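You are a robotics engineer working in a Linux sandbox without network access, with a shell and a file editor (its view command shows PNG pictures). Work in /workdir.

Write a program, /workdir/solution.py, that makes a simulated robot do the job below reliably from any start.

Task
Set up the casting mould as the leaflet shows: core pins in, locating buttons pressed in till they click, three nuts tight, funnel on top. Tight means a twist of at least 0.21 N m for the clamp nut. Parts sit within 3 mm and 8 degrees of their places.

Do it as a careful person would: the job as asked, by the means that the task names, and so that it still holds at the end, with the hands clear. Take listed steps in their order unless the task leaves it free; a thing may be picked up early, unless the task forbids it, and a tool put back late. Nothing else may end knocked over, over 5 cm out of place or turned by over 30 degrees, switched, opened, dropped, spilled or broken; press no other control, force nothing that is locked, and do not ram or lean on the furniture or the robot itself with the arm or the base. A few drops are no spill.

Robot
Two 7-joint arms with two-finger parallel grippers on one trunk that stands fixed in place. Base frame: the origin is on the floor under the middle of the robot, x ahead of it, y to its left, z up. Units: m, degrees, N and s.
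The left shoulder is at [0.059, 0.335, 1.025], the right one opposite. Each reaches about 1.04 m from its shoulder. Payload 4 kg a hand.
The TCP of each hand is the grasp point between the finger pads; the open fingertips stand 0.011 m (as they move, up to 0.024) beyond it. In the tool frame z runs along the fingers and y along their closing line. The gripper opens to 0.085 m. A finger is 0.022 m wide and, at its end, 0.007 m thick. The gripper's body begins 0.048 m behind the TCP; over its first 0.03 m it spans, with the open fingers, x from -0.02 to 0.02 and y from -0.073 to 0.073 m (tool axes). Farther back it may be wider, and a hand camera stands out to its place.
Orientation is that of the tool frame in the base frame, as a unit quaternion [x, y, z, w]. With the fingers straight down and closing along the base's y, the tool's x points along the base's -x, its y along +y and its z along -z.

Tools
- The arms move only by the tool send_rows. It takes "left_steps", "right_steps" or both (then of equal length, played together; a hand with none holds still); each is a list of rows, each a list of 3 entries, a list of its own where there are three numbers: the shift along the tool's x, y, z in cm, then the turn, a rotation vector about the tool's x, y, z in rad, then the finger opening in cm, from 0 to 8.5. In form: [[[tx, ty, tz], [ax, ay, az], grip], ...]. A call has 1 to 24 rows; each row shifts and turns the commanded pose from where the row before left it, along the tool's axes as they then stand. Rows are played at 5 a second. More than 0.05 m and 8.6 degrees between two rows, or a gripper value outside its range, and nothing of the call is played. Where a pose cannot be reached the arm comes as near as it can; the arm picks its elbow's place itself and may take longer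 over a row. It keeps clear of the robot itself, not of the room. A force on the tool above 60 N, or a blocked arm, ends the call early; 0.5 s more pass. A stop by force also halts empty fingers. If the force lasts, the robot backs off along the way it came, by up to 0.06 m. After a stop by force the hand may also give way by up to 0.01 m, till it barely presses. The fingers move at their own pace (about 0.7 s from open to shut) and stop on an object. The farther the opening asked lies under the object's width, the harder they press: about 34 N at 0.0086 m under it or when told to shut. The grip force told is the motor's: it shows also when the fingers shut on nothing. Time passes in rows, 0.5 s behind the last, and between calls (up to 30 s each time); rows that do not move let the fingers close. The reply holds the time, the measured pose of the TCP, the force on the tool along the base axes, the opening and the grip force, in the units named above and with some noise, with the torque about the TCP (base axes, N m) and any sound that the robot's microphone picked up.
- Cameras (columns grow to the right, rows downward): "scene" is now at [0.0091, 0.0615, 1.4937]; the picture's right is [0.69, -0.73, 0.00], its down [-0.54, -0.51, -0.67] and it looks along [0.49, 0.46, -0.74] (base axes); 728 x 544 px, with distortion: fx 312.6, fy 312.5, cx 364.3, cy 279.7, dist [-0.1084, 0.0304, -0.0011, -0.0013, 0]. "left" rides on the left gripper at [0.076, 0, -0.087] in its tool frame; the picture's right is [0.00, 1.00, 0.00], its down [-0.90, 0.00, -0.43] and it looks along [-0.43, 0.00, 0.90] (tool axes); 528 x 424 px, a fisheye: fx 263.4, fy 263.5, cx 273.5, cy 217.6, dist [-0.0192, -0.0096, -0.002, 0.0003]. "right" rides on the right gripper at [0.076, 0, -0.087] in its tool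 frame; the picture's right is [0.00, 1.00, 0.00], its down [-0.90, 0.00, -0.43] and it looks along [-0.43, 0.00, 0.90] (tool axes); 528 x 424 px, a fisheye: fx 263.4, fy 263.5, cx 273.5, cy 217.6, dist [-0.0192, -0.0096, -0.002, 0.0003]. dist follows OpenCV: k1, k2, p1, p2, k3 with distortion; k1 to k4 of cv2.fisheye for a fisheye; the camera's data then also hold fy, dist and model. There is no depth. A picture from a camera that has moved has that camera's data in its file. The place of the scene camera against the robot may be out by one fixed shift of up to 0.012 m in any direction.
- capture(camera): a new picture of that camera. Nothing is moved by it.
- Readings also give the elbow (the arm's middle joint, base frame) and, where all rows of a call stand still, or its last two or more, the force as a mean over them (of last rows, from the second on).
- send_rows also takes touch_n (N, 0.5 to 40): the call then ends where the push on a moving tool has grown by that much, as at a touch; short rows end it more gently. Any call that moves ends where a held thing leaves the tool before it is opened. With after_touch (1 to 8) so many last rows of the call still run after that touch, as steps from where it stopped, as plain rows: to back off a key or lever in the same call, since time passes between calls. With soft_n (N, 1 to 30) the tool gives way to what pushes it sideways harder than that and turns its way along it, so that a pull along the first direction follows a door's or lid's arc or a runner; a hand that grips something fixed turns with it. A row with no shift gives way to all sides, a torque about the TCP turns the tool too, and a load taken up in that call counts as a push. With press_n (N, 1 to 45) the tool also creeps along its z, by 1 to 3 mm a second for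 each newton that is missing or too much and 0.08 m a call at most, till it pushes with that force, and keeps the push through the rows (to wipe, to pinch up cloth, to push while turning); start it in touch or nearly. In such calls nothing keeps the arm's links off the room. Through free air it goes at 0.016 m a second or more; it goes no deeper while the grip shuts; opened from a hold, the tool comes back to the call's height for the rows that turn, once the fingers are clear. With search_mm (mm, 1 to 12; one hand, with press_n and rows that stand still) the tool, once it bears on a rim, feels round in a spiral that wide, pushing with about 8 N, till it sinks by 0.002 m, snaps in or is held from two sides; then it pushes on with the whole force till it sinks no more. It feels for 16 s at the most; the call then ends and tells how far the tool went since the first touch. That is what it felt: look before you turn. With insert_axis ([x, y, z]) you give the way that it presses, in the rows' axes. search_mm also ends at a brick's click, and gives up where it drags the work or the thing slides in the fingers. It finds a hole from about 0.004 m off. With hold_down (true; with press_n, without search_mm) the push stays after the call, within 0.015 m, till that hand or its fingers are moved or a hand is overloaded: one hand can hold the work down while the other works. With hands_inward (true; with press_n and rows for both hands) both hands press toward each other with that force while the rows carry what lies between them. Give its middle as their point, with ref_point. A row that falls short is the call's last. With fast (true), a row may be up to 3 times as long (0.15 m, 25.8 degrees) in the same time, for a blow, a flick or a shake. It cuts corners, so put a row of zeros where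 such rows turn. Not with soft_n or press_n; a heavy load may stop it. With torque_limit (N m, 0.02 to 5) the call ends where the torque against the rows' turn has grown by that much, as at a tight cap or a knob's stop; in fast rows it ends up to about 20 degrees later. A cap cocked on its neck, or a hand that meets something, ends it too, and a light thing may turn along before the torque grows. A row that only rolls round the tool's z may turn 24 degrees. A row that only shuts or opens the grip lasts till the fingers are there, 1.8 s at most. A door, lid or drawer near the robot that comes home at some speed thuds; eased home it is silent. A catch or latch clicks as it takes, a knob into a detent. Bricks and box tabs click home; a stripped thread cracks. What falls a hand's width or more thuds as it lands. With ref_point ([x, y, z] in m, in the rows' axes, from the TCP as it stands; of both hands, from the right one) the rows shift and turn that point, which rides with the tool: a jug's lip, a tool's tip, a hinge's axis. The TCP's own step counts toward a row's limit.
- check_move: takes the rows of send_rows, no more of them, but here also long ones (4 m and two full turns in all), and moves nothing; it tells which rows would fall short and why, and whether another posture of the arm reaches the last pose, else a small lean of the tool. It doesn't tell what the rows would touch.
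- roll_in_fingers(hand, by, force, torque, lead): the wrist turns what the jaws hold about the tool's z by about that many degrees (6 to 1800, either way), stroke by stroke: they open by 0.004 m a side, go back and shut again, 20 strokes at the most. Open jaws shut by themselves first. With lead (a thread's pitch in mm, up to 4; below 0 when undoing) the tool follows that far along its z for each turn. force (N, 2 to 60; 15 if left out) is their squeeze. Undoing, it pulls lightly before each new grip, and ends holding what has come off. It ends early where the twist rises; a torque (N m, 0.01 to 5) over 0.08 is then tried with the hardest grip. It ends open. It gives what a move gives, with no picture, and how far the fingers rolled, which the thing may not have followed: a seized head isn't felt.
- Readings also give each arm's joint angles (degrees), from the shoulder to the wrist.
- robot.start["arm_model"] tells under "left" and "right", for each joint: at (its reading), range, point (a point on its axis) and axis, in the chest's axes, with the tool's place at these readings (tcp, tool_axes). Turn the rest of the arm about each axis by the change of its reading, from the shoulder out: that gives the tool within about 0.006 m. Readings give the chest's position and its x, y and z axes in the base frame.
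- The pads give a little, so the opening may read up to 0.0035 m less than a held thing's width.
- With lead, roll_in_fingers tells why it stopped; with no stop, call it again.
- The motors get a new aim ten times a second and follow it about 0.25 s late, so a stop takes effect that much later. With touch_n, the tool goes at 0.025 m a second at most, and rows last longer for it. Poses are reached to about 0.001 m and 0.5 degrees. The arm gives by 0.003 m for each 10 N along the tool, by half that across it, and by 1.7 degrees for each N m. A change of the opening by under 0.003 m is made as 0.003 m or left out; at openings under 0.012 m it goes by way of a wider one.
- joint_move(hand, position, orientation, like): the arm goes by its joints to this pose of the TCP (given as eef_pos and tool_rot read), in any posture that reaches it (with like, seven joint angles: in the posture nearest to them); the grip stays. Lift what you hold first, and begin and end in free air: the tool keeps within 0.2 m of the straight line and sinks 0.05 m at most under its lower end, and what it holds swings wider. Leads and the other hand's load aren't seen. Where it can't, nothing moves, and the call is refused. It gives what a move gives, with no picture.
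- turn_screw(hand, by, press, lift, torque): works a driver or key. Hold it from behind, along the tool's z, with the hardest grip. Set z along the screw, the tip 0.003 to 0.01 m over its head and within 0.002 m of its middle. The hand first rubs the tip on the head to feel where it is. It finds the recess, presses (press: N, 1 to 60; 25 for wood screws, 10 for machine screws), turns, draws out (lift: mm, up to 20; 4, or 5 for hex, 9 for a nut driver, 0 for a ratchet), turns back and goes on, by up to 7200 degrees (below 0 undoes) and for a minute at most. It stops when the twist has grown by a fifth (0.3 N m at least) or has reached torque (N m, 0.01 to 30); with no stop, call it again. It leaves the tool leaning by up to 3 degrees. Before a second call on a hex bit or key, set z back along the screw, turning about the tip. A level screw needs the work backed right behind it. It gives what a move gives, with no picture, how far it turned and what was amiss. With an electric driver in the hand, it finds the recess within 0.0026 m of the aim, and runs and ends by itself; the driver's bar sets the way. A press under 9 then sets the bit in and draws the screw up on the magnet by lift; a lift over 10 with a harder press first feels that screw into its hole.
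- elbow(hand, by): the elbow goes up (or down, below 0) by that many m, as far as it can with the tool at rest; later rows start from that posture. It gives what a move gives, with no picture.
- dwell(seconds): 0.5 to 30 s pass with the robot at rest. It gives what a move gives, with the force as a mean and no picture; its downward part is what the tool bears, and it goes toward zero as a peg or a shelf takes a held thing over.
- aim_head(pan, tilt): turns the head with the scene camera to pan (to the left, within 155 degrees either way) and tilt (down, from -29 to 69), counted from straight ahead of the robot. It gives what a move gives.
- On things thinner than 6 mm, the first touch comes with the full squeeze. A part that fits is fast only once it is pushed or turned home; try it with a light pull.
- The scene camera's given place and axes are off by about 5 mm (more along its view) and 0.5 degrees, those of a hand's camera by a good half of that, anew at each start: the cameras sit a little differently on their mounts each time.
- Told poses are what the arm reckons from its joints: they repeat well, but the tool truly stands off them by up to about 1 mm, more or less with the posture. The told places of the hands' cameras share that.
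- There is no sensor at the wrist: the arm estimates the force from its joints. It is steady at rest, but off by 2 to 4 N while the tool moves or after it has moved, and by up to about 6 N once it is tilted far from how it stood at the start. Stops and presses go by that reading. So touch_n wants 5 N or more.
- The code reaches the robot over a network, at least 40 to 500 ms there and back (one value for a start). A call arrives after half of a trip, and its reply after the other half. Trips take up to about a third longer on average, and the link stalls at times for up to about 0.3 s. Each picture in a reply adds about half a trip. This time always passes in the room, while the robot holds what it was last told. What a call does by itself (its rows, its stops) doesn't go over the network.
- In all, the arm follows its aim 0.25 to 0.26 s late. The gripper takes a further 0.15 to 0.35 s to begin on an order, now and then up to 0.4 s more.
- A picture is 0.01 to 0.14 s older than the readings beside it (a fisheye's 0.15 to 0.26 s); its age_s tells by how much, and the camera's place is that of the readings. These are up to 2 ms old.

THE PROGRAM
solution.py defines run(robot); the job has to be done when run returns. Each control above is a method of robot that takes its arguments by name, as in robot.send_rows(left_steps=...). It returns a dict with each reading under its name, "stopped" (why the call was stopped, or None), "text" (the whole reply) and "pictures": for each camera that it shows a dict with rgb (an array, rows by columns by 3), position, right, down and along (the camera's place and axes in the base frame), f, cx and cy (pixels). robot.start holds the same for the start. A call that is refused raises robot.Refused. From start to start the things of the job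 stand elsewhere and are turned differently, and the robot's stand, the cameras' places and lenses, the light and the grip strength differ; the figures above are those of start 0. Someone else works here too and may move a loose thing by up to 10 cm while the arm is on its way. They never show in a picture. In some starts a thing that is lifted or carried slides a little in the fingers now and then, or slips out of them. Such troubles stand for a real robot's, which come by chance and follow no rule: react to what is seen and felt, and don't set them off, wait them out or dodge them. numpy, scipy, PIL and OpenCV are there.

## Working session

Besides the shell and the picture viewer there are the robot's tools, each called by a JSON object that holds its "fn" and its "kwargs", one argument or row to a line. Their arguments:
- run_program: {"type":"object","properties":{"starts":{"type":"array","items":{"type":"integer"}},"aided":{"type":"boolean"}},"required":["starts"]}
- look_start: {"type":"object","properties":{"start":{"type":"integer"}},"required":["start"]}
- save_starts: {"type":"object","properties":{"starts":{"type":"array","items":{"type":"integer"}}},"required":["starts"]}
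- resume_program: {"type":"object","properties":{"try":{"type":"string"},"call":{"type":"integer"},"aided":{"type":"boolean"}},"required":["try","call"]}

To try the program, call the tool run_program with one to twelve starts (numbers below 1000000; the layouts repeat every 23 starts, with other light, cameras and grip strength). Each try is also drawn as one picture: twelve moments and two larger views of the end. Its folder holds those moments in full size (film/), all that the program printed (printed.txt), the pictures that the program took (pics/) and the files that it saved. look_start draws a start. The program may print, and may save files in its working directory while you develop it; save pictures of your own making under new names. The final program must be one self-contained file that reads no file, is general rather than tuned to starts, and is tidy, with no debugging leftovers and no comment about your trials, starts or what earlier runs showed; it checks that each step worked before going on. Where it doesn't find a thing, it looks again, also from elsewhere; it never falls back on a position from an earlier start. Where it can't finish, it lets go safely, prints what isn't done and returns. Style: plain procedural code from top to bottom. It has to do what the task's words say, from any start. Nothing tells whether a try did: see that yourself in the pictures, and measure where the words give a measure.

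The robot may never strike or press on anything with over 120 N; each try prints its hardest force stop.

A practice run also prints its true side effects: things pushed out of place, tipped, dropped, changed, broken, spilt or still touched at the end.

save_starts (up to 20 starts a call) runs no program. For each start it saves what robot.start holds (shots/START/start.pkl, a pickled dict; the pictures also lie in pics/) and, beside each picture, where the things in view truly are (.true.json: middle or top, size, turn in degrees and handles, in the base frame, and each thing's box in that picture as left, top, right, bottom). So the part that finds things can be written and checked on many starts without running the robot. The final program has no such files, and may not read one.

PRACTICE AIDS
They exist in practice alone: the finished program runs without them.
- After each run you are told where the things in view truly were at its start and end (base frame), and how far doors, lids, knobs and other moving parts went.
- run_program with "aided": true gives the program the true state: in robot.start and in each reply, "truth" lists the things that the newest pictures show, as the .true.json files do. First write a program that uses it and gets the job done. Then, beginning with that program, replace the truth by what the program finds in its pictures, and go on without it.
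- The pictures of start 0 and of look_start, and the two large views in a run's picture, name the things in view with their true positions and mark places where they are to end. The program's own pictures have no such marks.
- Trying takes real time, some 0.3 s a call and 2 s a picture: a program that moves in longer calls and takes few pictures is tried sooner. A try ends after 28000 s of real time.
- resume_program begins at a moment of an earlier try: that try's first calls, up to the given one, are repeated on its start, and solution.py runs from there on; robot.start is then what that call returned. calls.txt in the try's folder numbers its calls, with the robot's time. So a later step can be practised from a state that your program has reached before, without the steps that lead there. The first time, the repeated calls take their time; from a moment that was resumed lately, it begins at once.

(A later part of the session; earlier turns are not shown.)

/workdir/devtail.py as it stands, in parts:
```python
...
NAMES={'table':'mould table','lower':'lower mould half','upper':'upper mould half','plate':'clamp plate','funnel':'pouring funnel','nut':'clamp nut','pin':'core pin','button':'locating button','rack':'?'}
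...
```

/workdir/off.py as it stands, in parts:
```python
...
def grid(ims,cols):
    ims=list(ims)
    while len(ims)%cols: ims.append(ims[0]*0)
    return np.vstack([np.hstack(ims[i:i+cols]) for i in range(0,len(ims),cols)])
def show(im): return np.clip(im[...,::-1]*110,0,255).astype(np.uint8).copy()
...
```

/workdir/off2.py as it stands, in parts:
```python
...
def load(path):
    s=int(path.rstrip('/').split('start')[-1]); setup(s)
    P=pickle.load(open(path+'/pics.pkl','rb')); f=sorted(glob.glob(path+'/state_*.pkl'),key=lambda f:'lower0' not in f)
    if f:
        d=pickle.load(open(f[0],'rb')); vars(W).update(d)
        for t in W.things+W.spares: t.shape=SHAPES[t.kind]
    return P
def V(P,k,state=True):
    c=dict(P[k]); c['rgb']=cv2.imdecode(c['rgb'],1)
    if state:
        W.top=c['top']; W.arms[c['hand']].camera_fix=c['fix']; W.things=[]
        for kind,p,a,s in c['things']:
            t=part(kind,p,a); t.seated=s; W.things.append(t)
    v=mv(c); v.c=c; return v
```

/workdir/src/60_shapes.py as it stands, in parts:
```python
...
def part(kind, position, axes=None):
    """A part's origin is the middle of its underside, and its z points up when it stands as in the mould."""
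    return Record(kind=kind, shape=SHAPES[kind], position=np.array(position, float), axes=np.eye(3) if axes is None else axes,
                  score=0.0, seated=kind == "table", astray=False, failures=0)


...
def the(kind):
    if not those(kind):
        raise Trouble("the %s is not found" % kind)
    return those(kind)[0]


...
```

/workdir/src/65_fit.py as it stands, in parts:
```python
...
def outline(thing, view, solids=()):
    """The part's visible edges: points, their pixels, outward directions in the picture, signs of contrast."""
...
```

```bash
cd /workdir && cat src/90_main* devtail.py mk.sh rs.sh lg.sh ed.py off.py off2.py; ls runs
```

```text
# ---------------------------------------------------------------- the job

def feel_bench():
    """Takes the bench's exact height from a light touch of the shut fingertips on a free spot."""
    table = the("table")
    for spot in list(free_spots(part("pin", table.position), nearest_hand(table.position)))[:3]:
        hand, pose = from_above_pose(part("pin", spot), 0, 0)
        W.arms[hand].opening = 0
        travel(hand, shifted(pose, 0.015 * UP))
        touched = follow(hand, [shifted(pose, -0.015 * UP)], pace=0.002, touch_n=6)
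        error = where(hand)[2] - pose[2]
        rise(hand)
        note("felt", error)
        if touched and abs(error) < 0.005:
            W.top += error
            for thing in W.things + W.spares:
                thing.position[2] += error
            return


def survey():
    """Sets the hand cameras right and finds the bench and everything on it."""
    W.middle = find_station()
    W.top, W.bench, W.things = W.middle[2], None, []
    nearest, other = sorted(HANDS, key=lambda hand: gap(W.arms[hand].shoulder, W.middle))
    W.hands = [nearest, other] if gap(W.arms[other].shoulder, W.middle) < 0.85 else [nearest]
    views = [view for hand in W.hands for view in overview(hand)]
    W.middle = np.median([disc for disc in map(red_disc, views) if disc is not None] or [W.middle], axis=0)
    W.top = W.middle[2]
    calibrate([balance(view) for view in views], 0.0015, 0.018)
    calibrate(views, 0.0014, 0.008)
    away = bearing(W.middle) - 90
    yaw = away + wrap(yaw_of(find_rack(views)) - away, 180)
    foot = find_leaflet(views, yaw)
    find_bench(views, foot, yaw)
    views += scan()
    calibrate(views, 0.0014, 0.008)
    find_bench(views, foot, yaw)
    W.things = [find_rack(W.scanned)]
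    take_stock(W.scanned)
    feel_bench()
    calibrate(views, 0.0011, 0.003, 0.00005)


def recover():
    """Frees the hands after a trouble: a part still held is put back, one that slipped is to be looked for."""
    for hand in W.hands:
        arm = W.arms[hand]
        arm.command = measured(hand)
        if arm.held:
            with suppress(Trouble):
                set_down(hand, arm.grip.pose)
        if arm.held:
            drop(hand)
            set_opening(hand, arm.grip.opening)
        if where(hand)[2] < W.top + STUD_TOP + HOVER:
            rise(hand)


def install(kind, index):
    """Brings one part into its seat and makes it fast there."""
    W.sounds, W.seat_tried, mould_known = "", False, True
    for _ in range(16):
        try:
            seat = seat_of(kind, index)
            if not mould_known:
                find_mould(host_of(seat))
                seat, mould_known = seat_of(kind, index), True
            if W.seat_tried and sits_in(seat):
                W.things = [thing for thing in W.things if not (thing.kind == kind and thing.astray)]
                if kind == "button" and "snap" not in W.sounds:
                    press_home(seat)
                if kind == "nut":
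                    tighten(seat)
                W.things.append(seat)
                return
            W.seat_tried = False
            thing = fetch(kind)
            move = plan(thing, seat)
            note("plan", thing, move)
            thing.failures += 1
            if move is None:
                make_room(thing)
            elif move.goal == "seat":
                put_in(thing, index, move)
            else:
                move_on_bench(thing, move)
            thing.failures -= 1
        except Trouble as trouble:
            print("%s %d: %s" % (kind, index + 1, trouble))
            mould_known = mould_known and "mould" not in str(trouble) and "go in" not in str(trouble)
            recover()
    raise Trouble("the %s could not be put in" % kind)


def run(robot):
    W.robot, W.now, W.sounds, W.chance = robot, dict(robot.start), "", np.random.default_rng(0)
    W.bench, W.things, W.hands, W.scanned = None, [], [], []
    W.arms = {hand: read_arm(hand) for hand in HANDS}
    steps = [(kind, index) for kind, count in STEPS.items() for index in range(count)]
    try:
        for hand in HANDS:
            swing_to(hand, rest_pose(hand))
        survey()
        find_mould(the("table"))
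        while steps:
            install(*steps[0])
            steps.pop(0)
        print("The mould is set up.")
    except Trouble as trouble:
        print("Not done: %s (%s)" % (", ".join("%s %d" % (kind, index + 1) for kind, index in steps), trouble))
    for hand in W.hands:
        with suppress(Trouble):
            go(hand, rest_pose(hand))

import pickle,time,os,traceback
PICS=[]; TAG=['']; CALLS=[0]
_call=call
def call(control,**a):
    CALLS[0]+=1
    r=_call(control,**a)
    if r.get('heard') or (r['stopped'] and 'as much as was asked' not in r['stopped'] and control!='roll_in_fingers'): print('   !',CALLS[0],control,r.get('heard'),r['stopped'])
    return r
def capture(hand):
    call("dwell", seconds=0.5); CALLS[0]+=1
    o=W.robot.capture(camera=hand); c=dict(o['pictures'][hand])
    a=W.arms[hand]
    fr=[f.name for f in traceback.extract_stack()[:-1]]
    c.update(hand=hand,tag='/'.join(fr[-4:]),truth=o.get('truth'),tool=measured(hand),width=width(hand),q=W.now[hand+'_joint angles'],pose=where(hand),time=W.now['time'],fix=a.camera_fix.copy(),top=getattr(W,'top',None),
       held=a.held and (a.held.thing.kind,a.held.position,a.held.axes),things=[(t.kind,t.position.copy(),t.axes,t.seated) for t in W.things])
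    c['rgb']=cv2.imencode('.png',c['rgb'])[1]
    PICS.append(c)
    return make_view(o["pictures"][hand], hand, measured(hand), width(hand))
def dump():
    pickle.dump(PICS,open('pics.pkl','wb'))
def save(name):
    call("dwell", seconds=0.5)
    d={k:v for k,v in vars(W).items() if k not in('robot','now','scanned')}; d['now']={k:v for k,v in W.now.items() if k!='pictures'}
    pickle.dump(d,open('state_%s.pkl'%name,'wb')); print('[saved %s at t=%.2f]'%(name,W.now['time']))
def restore(robot,path):
    vars(W).update(pickle.load(open(path,'rb'))); W.robot=robot; W.now.update(robot.start); W.scanned=[]
    for t in W.things+W.spares: t.shape=SHAPES[t.kind]
NAMES={'table':'mould table','lower':'lower mould half','upper':'upper mould half','plate':'clamp plate','funnel':'pouring funnel','nut':'clamp nut','pin':'core pin','button':'locating button','rack':'?'}
np.set_printoptions(suppress=True,linewidth=200,precision=1)
def tr(t):
    T=[x for x in (PICS[-1]['truth'] or []) if x['name']==NAMES[t.kind]]
    if not T: return ''
    x=min(T,key=lambda x:gap(x['centre'],middle(t))); m=middle(t) if t.kind!='table' else t.position+0.037*UP
    return 'true-m %s yaw %s tilt %s'%((np.array(x['centre'])-m)*1000,x['yaw'],x['tilt'])
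def extra():
    return [l for l in W.now['text'].split('\n') if not l.startswith(('left_','right_','time','chest','head','left joints','right joints','stopped in'))]
def note(what,a=None,b=None):
    n='  p%d %s'%(len(PICS)-1,what)
    if what in('hover','mould','sits','over','confirm','hand'):
        print(n,a.kind,'%.2f'%a.score,(middle(a)-middle(b))*1000,'turn',np.degrees(Rotation.from_matrix(a.axes@b.axes.T).as_rotvec()),tr(a) if what!='over' else '')
    elif what=='felt': print(n,'%.1f'%(a*1000))
    elif what=='slid': print(n,a.kind,'%.2f was %.2f'%(a.score,b.score),(middle(a)-middle(b))*1000,'turn',np.degrees(Rotation.from_matrix(a.axes@b.axes.T).as_rotvec()),tr(b))
    elif what=='down': print(n,'%.1f'%(a*1000),[np.array(W.now[h+'_contact_force']) for h in HANDS if W.arms[h].held])
    elif what=='plan': print(n,a.kind,'%.2f'%a.score,middle(a)*1000,'L%.0f'%bearing(-a.axes[:,2])*int(lying(a)),b and (b.goal,b.grip.hand,[float(x) for x in b.grip.choice],b.yaw,'%.1f'%b.cost),tr(a),'t=%.0f'%W.now['time'])
    elif what=='roll': print(n,a['stopped'],a.get('fingers rolled'),extra())
_install=install
def install(kind,index):
    save('%s%d'%(kind,index)); return _install(kind,index)
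_survey=survey
def survey():
    _survey(); print('top %.4f'%W.top,W.bench.half*1000,' '.join('%s%.2f'%(t.kind[:2],t.score) for t in W.things),'t=%.0f'%W.now['time'])
_run=run
def run(robot):
    try: _run(robot)
    finally: dump()
#!/bin/bash
cat src/*.py "$@" > solution.py
#!/bin/bash
# prints call number for saved states of a run
grep -o "saved .* at t=[0-9.]*" runs/$1/printed.txt | while read a n b t; do t=${t#t=}; echo -n "$n: "; awk -v t=$t '$4=="dwell" && ($2-t)^2<0.006{print $1}' runs/$1/calls.txt; done
#!/bin/bash
grep -v "roll None" runs/$1/printed.txt | sed 's/array//; s/turn \[/t[/; s/true-m/T/; s/  */ /g; s/\[ /[/g; s/ \]/]/g; s/-0\. /0 /g; s/-0\.\]/0]/g; s/0\. /0 /g; s/ t\[0 0 0\.*\]//; s/\.0,/,/g; s/; the commanded.*//; s/send_rows //' | cut -c1-140
def sub(f,a,b):
    f='/workdir/src/'+f+'.py'; s=open(f).read(); assert a in s,(f,a); open(f,'w').write(s.replace(a,b))
def between(f,a,b,new):
    f='/workdir/src/'+f+'.py'; s=open(f).read(); i=s.index(a); j=s.index(b,i) if b else len(s); old=s[i:j]; open(f,'w').write(s[:i]+new+s[j:]); return old
import pickle,glob,time,sys
exec(''.join(open(f).read() for f in sorted(glob.glob('/workdir/src/*.py'))))
def setup(start):
    d=pickle.load(open(f'/workdir/shots/{start%23}/start.pkl','rb'))
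    W.__dict__.clear(); W.robot=Record(start=d); W.now=dict(d); W.arms={h:read_arm(h) for h in HANDS}
def true(P,name):
    out={}
    for c in P:
        for t in c.get('truth') or []:
            if t['name']==name: out[tuple(t['centre'])]=t
    return list(out.values())
def mv(c): return balance(make_view(c,c['hand'],c['tool'],c['width']))
def grid(ims,cols):
    ims=list(ims)
    while len(ims)%cols: ims.append(ims[0]*0)
    return np.vstack([np.hstack(ims[i:i+cols]) for i in range(0,len(ims),cols)])
def show(im): return np.clip(im[...,::-1]*110,0,255).astype(np.uint8).copy()
np.set_printoptions(suppress=True,linewidth=200,precision=2)
NAMES={'table':'mould table','lower':'lower mould half','upper':'upper mould half','plate':'clamp plate','funnel':'pouring funnel','nut':'clamp nut','pin':'core pin','button':'locating button'}
def tpart(kind,t,top=0.87):
    c=np.array(t['centre'])
    if t['tilt']>45:
        ax=turn_z(t["yaw"]+180)@turn_y(90); return part(kind,np.r_[c[:2],top+0.0065]-ax[:,2]*SHAPES[kind].height/2,ax)
    return part(kind,np.r_[c[:2],top+t['foot_top_z'][0]-0.87],turn_z(t['yaw']+90))
def draw(thing,view,size=300,solids=(),half=None):
    e=outline(thing,view,solids); c=project(view,middle(thing)); 
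    if not len(e.pixels): return np.zeros((size,size,3),np.uint8)
    half=half or np.abs(e.pixels-c).max()*1.15+5; k=size/2/half
    M=np.array([[k,0,size/2-k*c[0]],[0,k,size/2-k*c[1]]])
    im=cv2.warpAffine(show(view.rgb),M,(size,size),flags=cv2.INTER_CUBIC)
    for p in e.pixels@M[:,:2].T+M[:,2]:
        if 0<=p[0]<size-1 and 0<=p[1]<size-1: im[int(round(p[1])),int(round(p[0]))]=(0,255,0)
    cv2.putText(im,'%.2f'%thing.score,(3,14),0,0.5,(0,255,255))
    return im
def loadrun(path,last=True):
    s=int(path.rstrip('/').split('start')[-1]); setup(s)
    P=pickle.load(open(path+'/pics.pkl','rb')); W.top=P[-1]['top']; W.bench=None; W.things=[]
    W.middle=np.array(true(P,'lower mould half')[0]['centre'])
    f=glob.glob(path+'/state_a.pkl')
    if f:
        d=pickle.load(open(f[0],'rb')); W.bench=d['bench']; W.things=d['things']; W.hands=d['hands']
        for t in W.things: t.shape=SHAPES[t.kind]
    for c in P:
        if c['fix'] is not None: W.arms[c['hand']].camera_fix=c['fix']
    if glob.glob(path+'/cal.pkl'):
        W.top,f=pickle.load(open(path+'/cal.pkl','rb'))
        for h in f: W.arms[h].camera_fix=f[h]
    V=[mv(c) for c in P]
    for v,c in zip(V,P): v.tag=c['tag']; v.c=c
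    return P,V
from off import *
def load(path):
    s=int(path.rstrip('/').split('start')[-1]); setup(s)
    P=pickle.load(open(path+'/pics.pkl','rb')); f=sorted(glob.glob(path+'/state_*.pkl'),key=lambda f:'lower0' not in f)
    if f:
        d=pickle.load(open(f[0],'rb')); vars(W).update(d)
        for t in W.things+W.spares: t.shape=SHAPES[t.kind]
    return P
def V(P,k,state=True):
    c=dict(P[k]); c['rgb']=cv2.imdecode(c['rgb'],1)
    if state:
        W.top=c['top']; W.arms[c['hand']].camera_fix=c['fix']; W.things=[]
        for kind,p,a,s in c['things']:
            t=part(kind,p,a); t.seated=s; W.things.append(t)
    v=mv(c); v.c=c; return v
002_start1
004_start7
005_start0
006_start0
007_start0
008_start5
009_start22
010_start1
010_start22
010_start4
011_start22
011_start4
012_start22
013_start22
014_start22
015_start22
016_start22
017_start22
018_start0
018_start1
018_start11
018_start14
018_start15
018_start5
018_start8
018_start9
019_start22
020_start22
021_start22
022_start22
023_start22
024_start22
025_start22
026_start22
027_start22
028_start22
029_start1
029_start22
029_start3
```

```bash
cd /workdir && ./lg.sh 029_start22 | head -150
```

```text
 p10 felt -1.3
top 0.8698 [305.7 295.5] ra0.83 lo0.85 up0.91 pl0.91 ta0.71 fu0.89 nu0.79 nu0.76 nu0.75 pi0.87 pi0.87 pi0.82 bu0.59 bu0.43 bu0.41 t=98
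 p12 mould table 0.74 [0.7 -0.3 0] t[0 0 -0.1] T [-0.1 -0.1 0.2] yaw -90.0 tilt 0
[saved lower0 at t=109.60]
 p13 plan lower 0.87 [434.9 560 877.8] ('seat', 'left', [150, 0, -1, 0.0], 120, '0.0') T [0.1 0 0.2] yaw -70.0 tilt 0 t=113
 p14 mould table 0.80 [-0.6 0 0] t[0 0 -0.1] T [0.5 -0.1 0.2] yaw -90.0 tilt 0
 p15 hover lower 0.83 [-0.5 -0.2 0.] t[0 0 -0.2] T [0.6 0.1 0.2] yaw -70.0 tilt 0
 p16 hand lower 0.67 [-0.5 -0.2 0] t[0 0 -0.8] T [1.1 0.4 0.2] yaw -71.0 tilt 0
 p17 slid lower 0.78 was 0.15 [-1. 0.1 -5.8] t[0.9 1.2 0.4] T [0.6 0.3 -3.7] yaw -90.0 tilt 1
 p17 over lower 0.78 [-0.3 0.1 63.9] t[0.4 -0.1 -0.2] 
 p17 down 48.3 [([-1. , -0.4, -1.8])]
 p18 slid lower 0.66 was 0.22 [0.6 -0.2 4.8] t[-0.1 0 0.4] T [2. 0.1 5.8] yaw -90.0 tilt 4
 p18 over lower 0.66 [0.4 0.5 49.9] t[0.3 -0.7 0.] 
 ! 82 None stopped in row 4 (left hand): the held thing left the tool
lower 1: the lower slipped out of the fingers
 ! 83 None stopped in row 3 (left hand): the held thing left the tool
 p19 sits lower 0.75 [1. 1. 0.] T [0.5 -0.1 0.2] yaw -90.0 tilt 0
[saved pin0 at t=160.10]
 p21 plan pin 0.71 [387.7 249.5 881.8] ('seat', 'left', [30, 0, 0, 0.0], 120, '0.0') T [0.3 0.5 0.2] yaw 68.0 tilt 0 t=168
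 p22 hover pin 0.70 [0.1 0.5 0] T [0.2 -0.1 0.2] yaw 68.0 tilt 0
 p23 hand pin 0.54 [-0.2 -0.1 0] T [0.4 0 0.2] yaw 68.0 tilt 0
 p24 slid pin 0.47 was 0.43 [0 -0.4 0.9] T [0.4 0 0.8] yaw 158.0 tilt 0
 p24 mould lower 0.77 [0.9 1.4 0.] t[0 0 0.2] T [0.5 -0.5 0.2] yaw -90.0 tilt 0
 p24 over pin 0.54 [0.6 0.2 12.9] t[0 0.2 90.] 
 p24 down -0.3 [([-1.6, 0.4, 3.])]
 p25 sits pin 0.58 [0.5 0 1.] T [0.2 0.4 -0.8] yaw 159.0 tilt 0
[saved pin1 at t=208.00]
 p27 plan pin 0.78 [515.7 279. 881.8] ('seat', 'left', [75, 0, 0, 0.0], 60, '0.0') T [0.3 0 0.2] yaw 46.0 tilt 0 t=220
 p28 hover pin 0.71 [-0.4 0.3 0] T [0.6 -0.3 0.2] yaw 46.0 tilt 0
 p29 hand pin 0.50 [-0.4 0.1 0] T [0 -0.4 0.2] yaw 46.0 tilt 1
 p30 slid pin 0.40 was 0.40 [0.5 0 -0.9] T [0.2 -0.6 0.5] yaw 31.0 tilt 1
 p30 mould lower 0.68 [0.5 0.4 0.] T [0 -0.9 0.2] yaw -90.0 tilt 0
 p30 over pin 0.50 [0.3 0.1 13.2] t[0.1 -0.1 -15.1] 
 p30 down -0.3 [([-2.2, 0.6, 1.3])]
 p31 sits pin 0.57 [-0.5 -0.5 0.] T [0.3 -0.3 0.2] yaw 32.0 tilt 0
[saved pin2 at t=261.40]
 p33 plan pin 0.75 [342.6 420.4 881.8] ('seat', 'left', [180, 0, 0, 0.0], 45, '0.6') T [0.4 0.6 0.2] yaw -126.0 tilt 0 t=269
 p34 hover pin 0.69 [-1. 0.4 0.] T [1.4 0.2 0.2] yaw -126.0 tilt 0
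 p35 hand pin 0.42 [-0.8 0.2 0.] T [2.2 0 0.2] yaw -126.0 tilt 0
 p36 slid pin 0.43 was 0.29 [0 0.8 -3.] T [-1.2 -1. 0.] yaw 99.0 tilt 0
 p36 mould lower 0.71 [-0.1 0.2 0.] t[0 0 0.1] T [0.1 -1. 0.2] yaw -90.0 tilt 0
 p36 over pin 0.43 [0.4 0.4 13.] t[-0.1 0.1 -134.8] 
 p36 down 5.6 [([0.3, 1.4, 0.1])]
 p37 slid pin 0.45 was 0.45 [-0.4 -0.7 1.2] T [-1.4 -2.7 3.1] yaw 99.0 tilt 2
 p37 mould lower 0.72 [0 0.1 0.] T [0.1 -1.2 0.2] yaw -90.0 tilt 0
 p37 over pin 0.43 [0.3 0.6 13.6] t[0 0.6 -134.8] 
 p37 down 5.3 [([-0.7, 2.9, 0.9])]
 p38 slid pin 0.49 was 0.43 [-0.4 0 1.] t[-4.2 4.3 0.] T [-1.3 -2.7 3.9] yaw 98.0 tilt 4
 p38 mould lower 0.72 [-0.2 -0.1 0.] T [0.3 -1.1 0.2] yaw -90.0 tilt 0
 p38 over pin 0.49 [0.1 0.1 13.3] t[-0.1 0.4 -135.3] 
 p38 down -2.2 [([-0.8, 0.5, 1.1])]
 p39 sits pin 0.50 [-0.5 -1. 0.] T [0.8 -0.2 0.2] yaw 97.0 tilt 0
[saved button0 at t=330.30]
 p49 plan button 0.47 [428.7 287.1 876.3] L-41 ('lay', 'left', [165, 0, 0, 0.0], 80, '0.5') T [-0.7 0.9 0.7] yaw -37.0 tilt 90 t=373
 p50 hover button 0.54 [-0.8 0.4 0] T [0.1 0.4 0.7] yaw -37.0 tilt 90
 p51 hand button 0.54 [0.1 -0.6 0] T [0 0 0.7] yaw -132.0 tilt 90
 p53 plan button 0.45 [436.3 501.7 876.3] L-90 ('stand', 'left', [0, 30, 1, 0.0], 120, '0.1') T [0.7 0.3 -0.3] yaw -179.0 tilt 90 t=411
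 p54 hover button 0.57 [0.6 0.6 0] T [0.2 -0.4 -0.3] yaw -179.0 tilt 90
 p55 hand button 0.34 [0 -0.8 0.] T [0.2 0.4 -0.3] yaw -179.0 tilt 90
 p57 plan button 0.59 [345. 722. 876.3] L-91 ('lay', 'left', [0, 0, 0, 0.0], 0, '0.1') T [1. 1. 0.7] yaw -92.0 tilt 90 t=451
 p58 hover button 0.43 [1.8 -0.9 0.] T [-0.8 2. 0.7] yaw -92.0 tilt 90
 p59 hand button 0.49 [0.1 0.8 0] T [0.2 1.2 0.7] yaw 179.0 tilt 90
 p61 plan button 0.49 [409.9 603.9 876.3] L1 ('stand', 'left', [0, 30, 1, 0.0], 160, '0.1') T [-0.9 -0.9 -0.3] yaw -90.0 tilt 90 t=481
 p62 hover button 0.56 [1.5 1.6 0] T [-2.5 -2.4 -0.3] yaw -90.0 tilt 90
 p63 hand button 0.31 [0 0 0] T [-2.5 -0.4 -0.3] yaw -90.0 tilt 90
 p65 plan button 0.56 [485.9 533.4 879.6] ('seat', 'left', [75, 0, 0, 0.0], 180, '0.2') T [0.1 0.6 0.4] yaw 74.0 tilt 0 t=519
 p66 hover button 0.51 [0 0.7 0] T [0 -0.2 0.4] yaw 74.0 tilt 0
 p67 hand button 0.28 [-0.1 0.3 0.] T [0.1 -0.5 0.4] yaw 74.0 tilt 0
 p68 slid button 0.44 was 0.31 [0.1 -0.5 0.9] T [0.5 -0.5 0.8] yaw 179.0 tilt 0
 p68 mould lower 0.62 [-0.2 -0.8 0.] t[0 0 -0.4] T [0.5 -0.3 0.2] yaw -90.0 tilt 0
 p68 over button 0.44 [-0.4 0.4 10.9] t[-0.1 0.3 105.] 
 p68 down 2.1 [([-1.6, -0.6, 0.8])]
 ! 341 snap stopped in row 7 (left hand): the force on the tool changed by as much as was asked
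 p69 sits button 0.48 [0.5 0 2.] T [0 -0.2 -1.6] yaw 179.0 tilt 0
[saved button1 at t=564.50]
 p71 plan button 0.50 [531.2 667.4 879.6] ('seat', 'left', [75, 0, 0, 0.0], 120, '0.2') T [-0.2 0.6 0.4] yaw 115.0 tilt 0 t=573
 p72 hover button 0.33 [-0.2 0.3 0.] T [0 0.3 0.4] yaw 115.0 tilt 0
 p73 hand button 0.22 [0.2 1. 0.] T [-0.2 -0.7 1.4] yaw 115.0 tilt 0
 p74 slid button 0.49 was 0.34 [0.7 -0.8 2.] t[-2.6 -1.5 0] T [0.3 -0.7 1.3] yaw 160.0 tilt 0
 p74 mould lower 0.72 [0 0.3 0.] t[0 0 0.2] T [0.5 -0.6 0.2] yaw -90.0 tilt 0
 p74 over button 0.49 [0.5 0 10.8] t[0 0.2 45.3] 
 ! 375 snap stopped in row 8 (left hand): the force on the tool changed by as much as was asked
 p74 down 2.2 [([0.3, -0.9, -1.4])]
 p75 sits button 0.48 [0 0.5 0.] T [0 -0.9 0.4] yaw 163.0 tilt 0
[saved button2 at t=612.00]
 p77 plan button 0.47 [618.5 254.7 876.3] L168 ('lay', 'left', [0, 0, 0, 0.0], 240, '0.1') T [0.5 0.3 0.7] yaw 167.0 tilt 90 t=622
 p78 hover button 0.53 [-1. 0.1 0.] T [1.5 0.2 0.7] yaw 167.0 tilt 90
 p79 hand button 0.44 [-0.1 -0.6 0.] T [1.6 -0.2 0.7] yaw -109.0 tilt 90
 p81 plan button 0.54 [491.9 516.3 876.3] L-120 ('stand', 'left', [0, 30, 1, 0.0], 160, '0.2') T [0.1 0.7 -0.3] yaw -30.0 tilt 90 t=657
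 p82 hover button 0.46 [0.8 0.7 0] T [-0.7 0 -0.3] yaw -30.0 tilt 90
 p83 hand button 0.30 [-0.4 -0.9 0.] T [0.7 1. -0.3] yaw -30.0 tilt 90
 p85 plan button 0.43 [545.5 683.7 879.6] ('seat', 'left', [0, 0, 0, 0.0], 240, '0.2') T [0.5 0.3 0.4] yaw -155.0 tilt 0 t=695
 p86 hover button 0.48 [0.9 1.2 0.] T [-0.4 -0.9 0.4] yaw -155.0 tilt 0
 p87 hand button 0.18 [0.4 0.1 0.] T [-0.8 0 0.4] yaw -155.0 tilt 2
 p88 slid button 0.52 was 0.52 [0.2 0.9 0.5] T [-0.2 0.9 0.4] yaw 85.0 tilt 2
 p88 mould lower 0.71 [0.5 -0.4 0.] T [0 -0.2 0.2] yaw -90.0 tilt 0
 p88 over button 0.18 [-0.1 0.5 10.9] t[-0.2 -0.2 -120.2] 
 ! 453 snap stopped in row 9 (left hand): the force on the tool changed by as much as was asked
 p88 down -0.1 [([-0.8, 0.4, -1.7])]
 p89 sits button 0.50 [1. 0 3.] T [-0.5 -0.4 -2.6] yaw 85.0 tilt 0
[saved upper0 at t=737.30]
 p90 plan upper 0.82 [612.9 569.9 877.8] ('seat', 'left', [90, 0, 1, 0.0], 240, '0.0') T [0.1 0.1 0.2] yaw -105.0 tilt 0 t=742
 p91 mould table 0.71 [0.3 0.7 0.] t[0 0 0.1] T [-0.3 0.1 0.2] yaw -90.0 tilt 0
 p92 hover upper 0.86 [-0.4 0.6 0] t[0 0 -0.1] T [0.4 -0.6 0.2] yaw -105.0 tilt 0
upper 1: the fingers did not get the upper
 p93 plan upper 0.88 [613.1 570.6 877.8] ('seat', 'left', [90, 0, 1, 0.0], 240, '0.1') T [-0.1 -0.6 0.2] yaw -105.0 tilt 0 t=768
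 p94 mould table 0.76 [-0.1 0.1 0.] T [-0.1 0 0.2] yaw -90.0 tilt 0
 p95 hover upper 0.85 [0 0.1 0.] t[0 0 0.1] T [-0.2 -0.7 0.2] yaw -105.0 tilt 0
upper 1: the fingers did not get the upper
 p96 plan upper 0.89 [613.5 570.6 877.8] ('seat', 'left', [280, 0, -1, 0.0], 120, '0.1') T [0.5 -0.6 0.2] yaw -105.0 tilt 0 t=796
 p97 mould table 0.65 [-0.2 0.3 0.] T [0.1 -0.3 0.2] yaw -90.0 tilt 0
 p98 hover upper 0.85 [0.3 -0.8 0.] T [0.2 0.1 0.2] yaw -105.0 tilt 0
 p99 hand upper 0.52 [-0.7 -1.1 0.] t[0 0 -0.6] T [0.9 0.2 0.2] yaw -106.0 tilt 0
 p100 slid upper 0.50 was 0.42 [0.2 0.2 -2.6] t[0.8 2.3 -0.1] T [0.8 -0.3 -0.2] yaw 150.0 tilt 0
 p100 over upper 0.50 [0.1 0.3 48.1] t[0 -0.1 -120.2] 
 p100 down 24.9 [([-2.2, 2.6, -0.2])]
 p101 slid upper 0.27 was 0.18 [0.3 -0.4 2.9] t[-0.9 -2.7 0.6] T [0.7 -0.4 8.7] yaw 150.0 tilt 8
 p101 over upper 0.50 [0.2 -0.1 26.3] t[-0.1 -0.1 -0.1] 
 p101 down 20.8 [([-1.3, 0.9, -4.1])]
 p102 slid upper 0.30 was 0.17 [-0.1 -0.5 4.4] t[-0.8 -2.1 -0.3] T [-0.1 -0.9 7.9] yaw 150.0 tilt 6
 p102 over upper 0.50 [-0.1 -0.1 22.7] t[0 0.1 0.1] 
 p102 down 15.8 [([-0.8, 2.5, -2.8])]
 p103 slid upper 0.30 was 0.25 [-0.2 0 4.5] t[-0.4 -1. 0.1] T [-0.3 -0.5 7.1] yaw 150.0 tilt 5
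 p103 over upper 0.50 [-0.1 0.2 17.7] t[0 0.1 0.1] 
 p103 down 16.4 [([-1.4, 1.2, -3.7])]
 p104 slid upper 0.33 was 0.25 [-0.4 0.1 4.2] t[-0.3 -1. -0.3] T [-0.5 -0.7 6.8] yaw 150.0 tilt 5
 p104 over upper 0.50 [0 0 18.6] t[-0.1 0 -0.2] 
 p104 down -4.5 [([-1.2, 0.7, 3.7])]
 p105 sits upper 0.75 [0 -0.5 -2.] T [1.1 0.2 2.2] yaw 150.0 tilt 0
[saved plate0 at t=867.90]
 p106 plan plate 0.89 [418.5 729.2 873.8] ('seat', 'left', [150, 0, -1, 0.0], 240, '0.5') T [14.5 0.8 0.2] yaw -87.0 tilt 0 t=872
 p107 mould table 0.67 [0.4 -0.4 0.] t[0 0 -0.1] T [-0.4 0.1 0.2] yaw -90.0 tilt 0
 p108 hover plate 0.84 [-0.1 0.3 0.] t[0 0 0.1] T [14.5 0.5 0.2] yaw -87.0 tilt 0
 p109 hand plate 0.78 [-1.1 0.1 0.] t[0 0 -1.7] T [14.6 0.3 0.2] yaw -89.0 tilt 0
 p110 slid plate 0.83 was 0.83 [0 0 0.] t[0.2 0 -0.1] T [-6.4 11.9 0.4] yaw 30.0 tilt 0
 p110 over plate 0.78 [0 0.2 32.1] t[-0.1 0.1 119.9] 
 p110 down 0.1 [([-0.1, 0.2, 3.2])]
 p111 sits plate 0.84 [0 0.5 2.] T [-6.4 11.6 -1.8] yaw 30.0 tilt 0
[saved nut0 at t=916.90]
 p112 plan nut 0.71 [729.5 304.1 876.8] ('seat', 'left', [120, 0, 0, 0.0], 180, '0.2') T [0.5 -0.1 0.2] yaw 48.0 tilt 0 t=920
 p113 hover nut 0.63 [-0.3 0.4 0] T [0.8 -0.6 0.2] yaw 48.0 tilt 0
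 p114 hand nut 0.55 [-0.4 0 0.] T [0.2 -0.6 0.2] yaw 53.0 tilt 0
 p115 slid nut 0.58 was 0.47 [0 0.1 1.5] t[0 3.1 0] T [0 0.7 0.8] yaw 113.0 tilt 0
 p115 mould table 0.61 [0.3 0.3 0] t[0 0 -0.2] T [-0.7 -0.1 0.2] yaw -90.0 tilt 0
 p115 over nut 0.58 [-0.1 0.2 24.2] t[0 0.1 60.] 
 p115 down 8.2 [([-0.7, 0.5, 2.])]
 p116 sits nut 0.70 [0 0.5 11.] T [-0.7 -0.5 -3.8] yaw 113.0 tilt 0
 p117 sits nut 0.81 [-0.5 0 8.] T [-0.2 0 -0.8] yaw 113.0 tilt 0
 p117 roll the twist at the wrist rose to the torque asked for 21.0 ['fingers rolled: 21.0', 'strokes: 2', 'stopped: the twist at the wrist 
[saved nut1 at t=1164.50]
```

```bash
cd /workdir && ./lg.sh 029_start3 | head -40; echo; ./lg.sh 029_start1 | head -30; ./rs.sh 029_start22; ./rs.sh 029_start1
```

```text
 p17 felt 0.1
top 0.8701 [304. 296.4] ra0.81 lo0.82 up0.92 pl0.91 ta0.69 fu0.71 nu0.78 nu0.74 nu0.61 pi0.86 pi0.85 pi0.84 bu0.55 bu0.41 bu0.38 t=180
 p19 mould table 0.74 [-0.7 -0.4 0] t[0 0 -0.1] T [0.4 -0.6 -0.1] yaw -135.0 tilt 0
[saved lower0 at t=206.40]
 p20 plan lower 0.83 [668.9 54. 878.1] ('seat', 'right', [270, -10, -1, 0.0], 120, '0.2') T [-0.9 -1. -0.1] yaw -115.0 tilt 0 t=218
 p21 mould table 0.78 [-0.7 0 0] t[0 0 0.5] T [1.1 -0.5 -0.1] yaw -135.0 tilt 0
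 p22 hover lower 0.83 [-0.4 -1.1 0] t[0 0 0.5] T [-0.6 0.1 -0.1] yaw -115.0 tilt 0
 p23 hand lower 0.50 [0.2 0.2 0] t[0 0 0.2] T [0.2 -0.1 -0.1] yaw -115.0 tilt 0
 p24 slid lower 0.80 was 0.53 [-0.5 0.4 -2.9] t[2. 0.5 -0.3] T [-0.1 0.3 0.6] yaw 106.0 tilt 0
 p24 over lower 0.80 [-0.1 0.2 63.8] t[-0.2 -0.2 -120.] 
 p24 down 53.5 [([-0.7, 1.4, -2.7])]
 p25 slid lower 0.81 was 0.79 [0.5 0.3 0.7] t[-1.4 -0.5 -0.1] T [0.6 -0.3 3.5] yaw 105.0 tilt 3
 p25 over lower 0.80 [-0.1 0.1 55.] t[0 0 0.2] 
 p25 down 54.4 [([-1.3, 0.7, -1.5])]
 p26 slid lower 0.80 was 0.78 [0 0.1 0.5] t[-0.8 -0.4 0.4] T [0.2 -0.6 4.4] yaw 106.0 tilt 3
 p26 over lower 0.80 [0.4 -0.1 64.1] t[-0.2 0.1 -119.7] 
 p26 down 53.3 [([-1.9, 1.1, -2.4])]
 p27 slid lower 0.81 was 0.77 [0.5 0.1 0.9] t[-1.2 -0.5 0.2] T [0.4 -0.2 3.8] yaw 106.0 tilt 3
 p27 over lower 0.80 [-0.2 -0.1 55.1] t[0.1 0 0.2] 
 p27 down 54.0 [([-1.2, 2. , -2.1])]
 p28 slid lower 0.81 was 0.76 [0.1 0.2 0.9] t[-1.8 -0.6 0.1] T [0.3 -0.5 4.] yaw 106.0 tilt 3
 p28 over lower 0.80 [0.3 -0.5 63.9] t[-0.1 0.2 -119.9] 
 p28 down 53.5 [([-0.7, -0.5, -2.4])]
 p29 slid lower 0.81 was 0.77 [0.6 0.4 0.8] t[-2.4 -0.7 -0.1] T [0.8 -0.6 3.7] yaw 106.0 tilt 3
 p29 over lower 0.80 [0.1 0.2 55.3] t[0.1 -0.1 0.1] 
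 p29 down 53.8 [([1.9, -0.4, -1.4])]
 p30 slid lower 0.81 was 0.76 [0.6 0 1.1] t[-2.3 -0.7 0.1] T [-0.1 -0.5 4.] yaw 105.0 tilt 4
 p30 over lower 0.80 [0.6 0.3 55.4] t[0 -0.1 0.1] 
 p30 down 53.7 [([1.8, -1. , -1.4])]
 p31 slid lower 0.80 was 0.75 [0.4 0.1 1.] t[-2.2 -0.8 0.] T [0.1 -0.6 3.8] yaw 105.0 tilt 4
 p31 over lower 0.80 [-0.1 0.3 55.1] t[0.4 -0.1 0] 
 p31 down 53.7 [([2.3, 1.1, -2.3])]
 p32 slid lower 0.76 was 0.68 [0 0 0.4] t[-2.4 -0.7 0.1] T [0.6 -1. 3.9] yaw 105.0 tilt 4
 p32 over lower 0.76 [0.2 -0.2 55.4] t[0.1 -0.1 -0.4] 
 p32 down 54.1 [([1.8, 0 , -2.5])]
 p33 slid lower 0.05 was 0.00 [0.4 0 2.] t[2.9 0.9 0.] T [1. -1.5 2.5] yaw 106.0 tilt 4
 p33 over lower 0.76 [0.3 0.5 64.4] t[-0.1 -0.3 -120.2] 
 p33 down 57.0 [([-0.6, 0.4, -2.4])]
Traceback (most recent call last):

 p10 felt -0.8
top 0.8696 [300.1 298.8] ra0.71 lo0.81 up0.89 pl0.90 ta0.73 fu0.80 nu0.74 nu0.69 nu0.67 pi0.85 pi0.84 pi0.84 bu0.45 bu0.42 bu0.40 t=105
 p12 mould table 0.74 [0 0.2 0] t[0 0 0.3] T [-0.3 -0.1 0.4] yaw 180.0 tilt 0
[saved lower0 at t=119.60]
 p13 plan lower 0.84 [559.9 -435.7 877.6] ('seat', 'right', [150, 0, -1, 0.0], 120, '0.0') T [0.1 0.7 0.4] yaw -160.0 tilt 0 t=123
 p14 mould table 0.86 [-0.5 0.3 0] t[0 0 -0.3] T [0.2 -0.3 0.4] yaw 180.0 tilt 0
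 p15 hover lower 0.83 [0.2 -0.1 0.] t[0 0 -0.1] T [-0.1 0.8 0.4] yaw -160.0 tilt 0
 p16 hand lower 0.73 [0 -0.1 0] t[0 0 -0.2] T [0.9 -0.2 0.4] yaw -160.0 tilt 0
 p17 slid lower 0.80 was 0.61 [0.4 0.7 -2.7] t[0.7 -0.6 -0.2] T [-0.8 -0.9 -0.1] yaw 60.0 tilt 0
 p17 over lower 0.80 [0.2 0.6 64.6] t[0.1 0.1 -119.9] 
 p17 down 55.8 [([-0.8, -0.4, -0.5])]
 p18 slid lower 0.80 was 0.80 [-0.2 -0.2 0.2] t[-0.1 0 0.2] T [-1.1 -1.5 2.8] yaw 60.0 tilt 2
 p18 over lower 0.80 [-0.2 0.6 63.4] t[-0.1 -0.2 -119.8] 
 p18 down 46.3 [([-0.5, -0.5, -3.1])]
 p19 slid lower 0.49 was 0.48 [-0.1 0.5 -1.1] t[0.1 0 0.5] T [-0.1 -0.6 3.9] yaw 60.0 tilt 5
 p19 over lower 0.80 [-0.1 0.2 48.3] t[0.1 0.2 0] 
 p19 down 39.9 [([0.1, -0.3, -3.6])]
 p20 slid lower 0.51 was 0.50 [0.1 0.1 0.2] t[0 0 0.2] T [-0.8 -0.8 3.6] yaw 60.0 tilt 5
 p20 over lower 0.80 [0.2 0.1 42.1] t[0.1 -0.2 0.] 
 p20 down 40.0 [([0.5, -2.4, -3.2])]
 p21 slid lower 0.52 was 0.50 [-0.1 0.1 0.1] t[-0.3 0.2 0.2] T [-0.9 -0.7 3.4] yaw 60.0 tilt 5
 p21 over lower 0.80 [-0.1 0.1 42.3] t[0.3 -0.1 0] 
 p21 down 40.4 [([0.2, 0.4, -1.9])]
 p22 slid lower 0.51 was 0.48 [-0.1 0.3 -0.7] t[0.1 0 0.1] T [-0.9 -0.7 3.1] yaw 60.0 tilt 4
 p22 over lower 0.80 [0 0.3 43.5] t[0.1 0.1 -0.1] 
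 p22 down 0.8 [([-0.4, -0.9, -3.5])]
 p23 sits lower 0.77 [0.5 -1. -1.] T [-0.3 -0.3 1.4] yaw 60.0 tilt 0
[saved pin0 at t=221.20]
 p25 plan pin 0.71 [272.8 -516.8 881.6] ('seat', 'right', [0, 0, 0, 0.0], 15, '0.0') T [0.2 0.8 0.4] yaw 97.0 tilt 0 t=231
 p26 hover pin 0.70 [0.2 1.8 0] T [-0.1 -1. 0.4] yaw 97.0 tilt 0
lower0: 49
pin0: 88
pin1: 120
pin2: 152
button0: 202
button1: 348
button2: 382
upper0: 460
plate0: 553
nut0: 586
nut1: 641
nut2: 701
funnel0: 755
lower0: 49
pin0: 117
pin1: 150
pin2: 209
button0: 241
button1: 344
button2: 400
upper0: 435
plate0: 499
```

```bash
cd /workdir && cat > t_u.py <<'E'
from off2 import *
ims=[]
for run,ks in (('029_start3',(23,24)),('029_start1',(16,17)),('029_start22',(99,100))):
    P=load('runs/'+run)
    for k in ks:
        v=V(P,k); c=v.c
        if c['held']:
            kind,p,a=c['held']; t=part(kind,c['tool'][0]+c['tool'][1]@p,c['tool'][1]@a)
        else:
            kind='upper' if k>90 else 'lower'; t=the(kind)
        e=outline(t,v); im=cv2.resize(show(v.rgb),None,fx=1.5,fy=1.5,interpolation=cv2.INTER_CUBIC)
        for p in (e.pixels+0.5)*1.5-0.5: cv2.circle(im,(int(round(p[0])),int(round(p[1]))),1,(0,255,0),-1)
        ims.append(im); print(run,k,c['width'],c['tool'][0],t.position,[x for x in c['truth'] if x['name']==NAMES[kind]])
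cv2.imwrite('v/a.png',grid(ims,2))
E
python3 t_u.py
```

```text
029_start3 23 0.0581 [0.63 0.07 0.9 ] [0.67 0.05 0.87] [{'name': 'lower mould half', 'centre': [0.669, 0.053, 0.878], 'size': [0.15, 0.15, 0.016], 'yaw': -115.0, 'tilt': 0, 'foot_top_z': [0.87, 0.886]}]
029_start3 24 0.0581 [ 0.66 -0.12  0.98] [ 0.62 -0.14  0.96] [{'name': 'lower mould half', 'centre': [0.619, -0.137, 0.964], 'size': [0.15, 0.15, 0.016], 'yaw': 106.0, 'tilt': 0, 'foot_top_z': [0.955, 0.972]}]
029_start1 16 0.0583 [ 0.54 -0.39  0.9 ] [ 0.56 -0.44  0.87] [{'name': 'lower mould half', 'centre': [0.561, -0.436, 0.878], 'size': [0.15, 0.15, 0.016], 'yaw': -160.0, 'tilt': 0, 'foot_top_z': [0.87, 0.886]}]
029_start1 17 0.0583 [ 0.43 -0.56  0.98] [ 0.39 -0.53  0.95] [{'name': 'lower mould half', 'centre': [0.39, -0.536, 0.962], 'size': [0.15, 0.15, 0.016], 'yaw': 60.0, 'tilt': 0, 'foot_top_z': [0.954, 0.971]}]
029_start22 99 0.0561 [0.57 0.57 0.89] [0.61 0.57 0.87] [{'name': 'upper mould half', 'centre': [0.614, 0.569, 0.878], 'size': [0.15, 0.15, 0.016], 'yaw': -106.0, 'tilt': 0, 'foot_top_z': [0.87, 0.886]}]
029_start22 100 0.0561 [0.55 0.43 0.98] [0.54 0.39 0.96] [{'name': 'upper mould half', 'centre': [0.536, 0.392, 0.964], 'size': [0.15, 0.15, 0.016], 'yaw': 150.0, 'tilt': 0, 'foot_top_z': [0.956, 0.973]}]
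```

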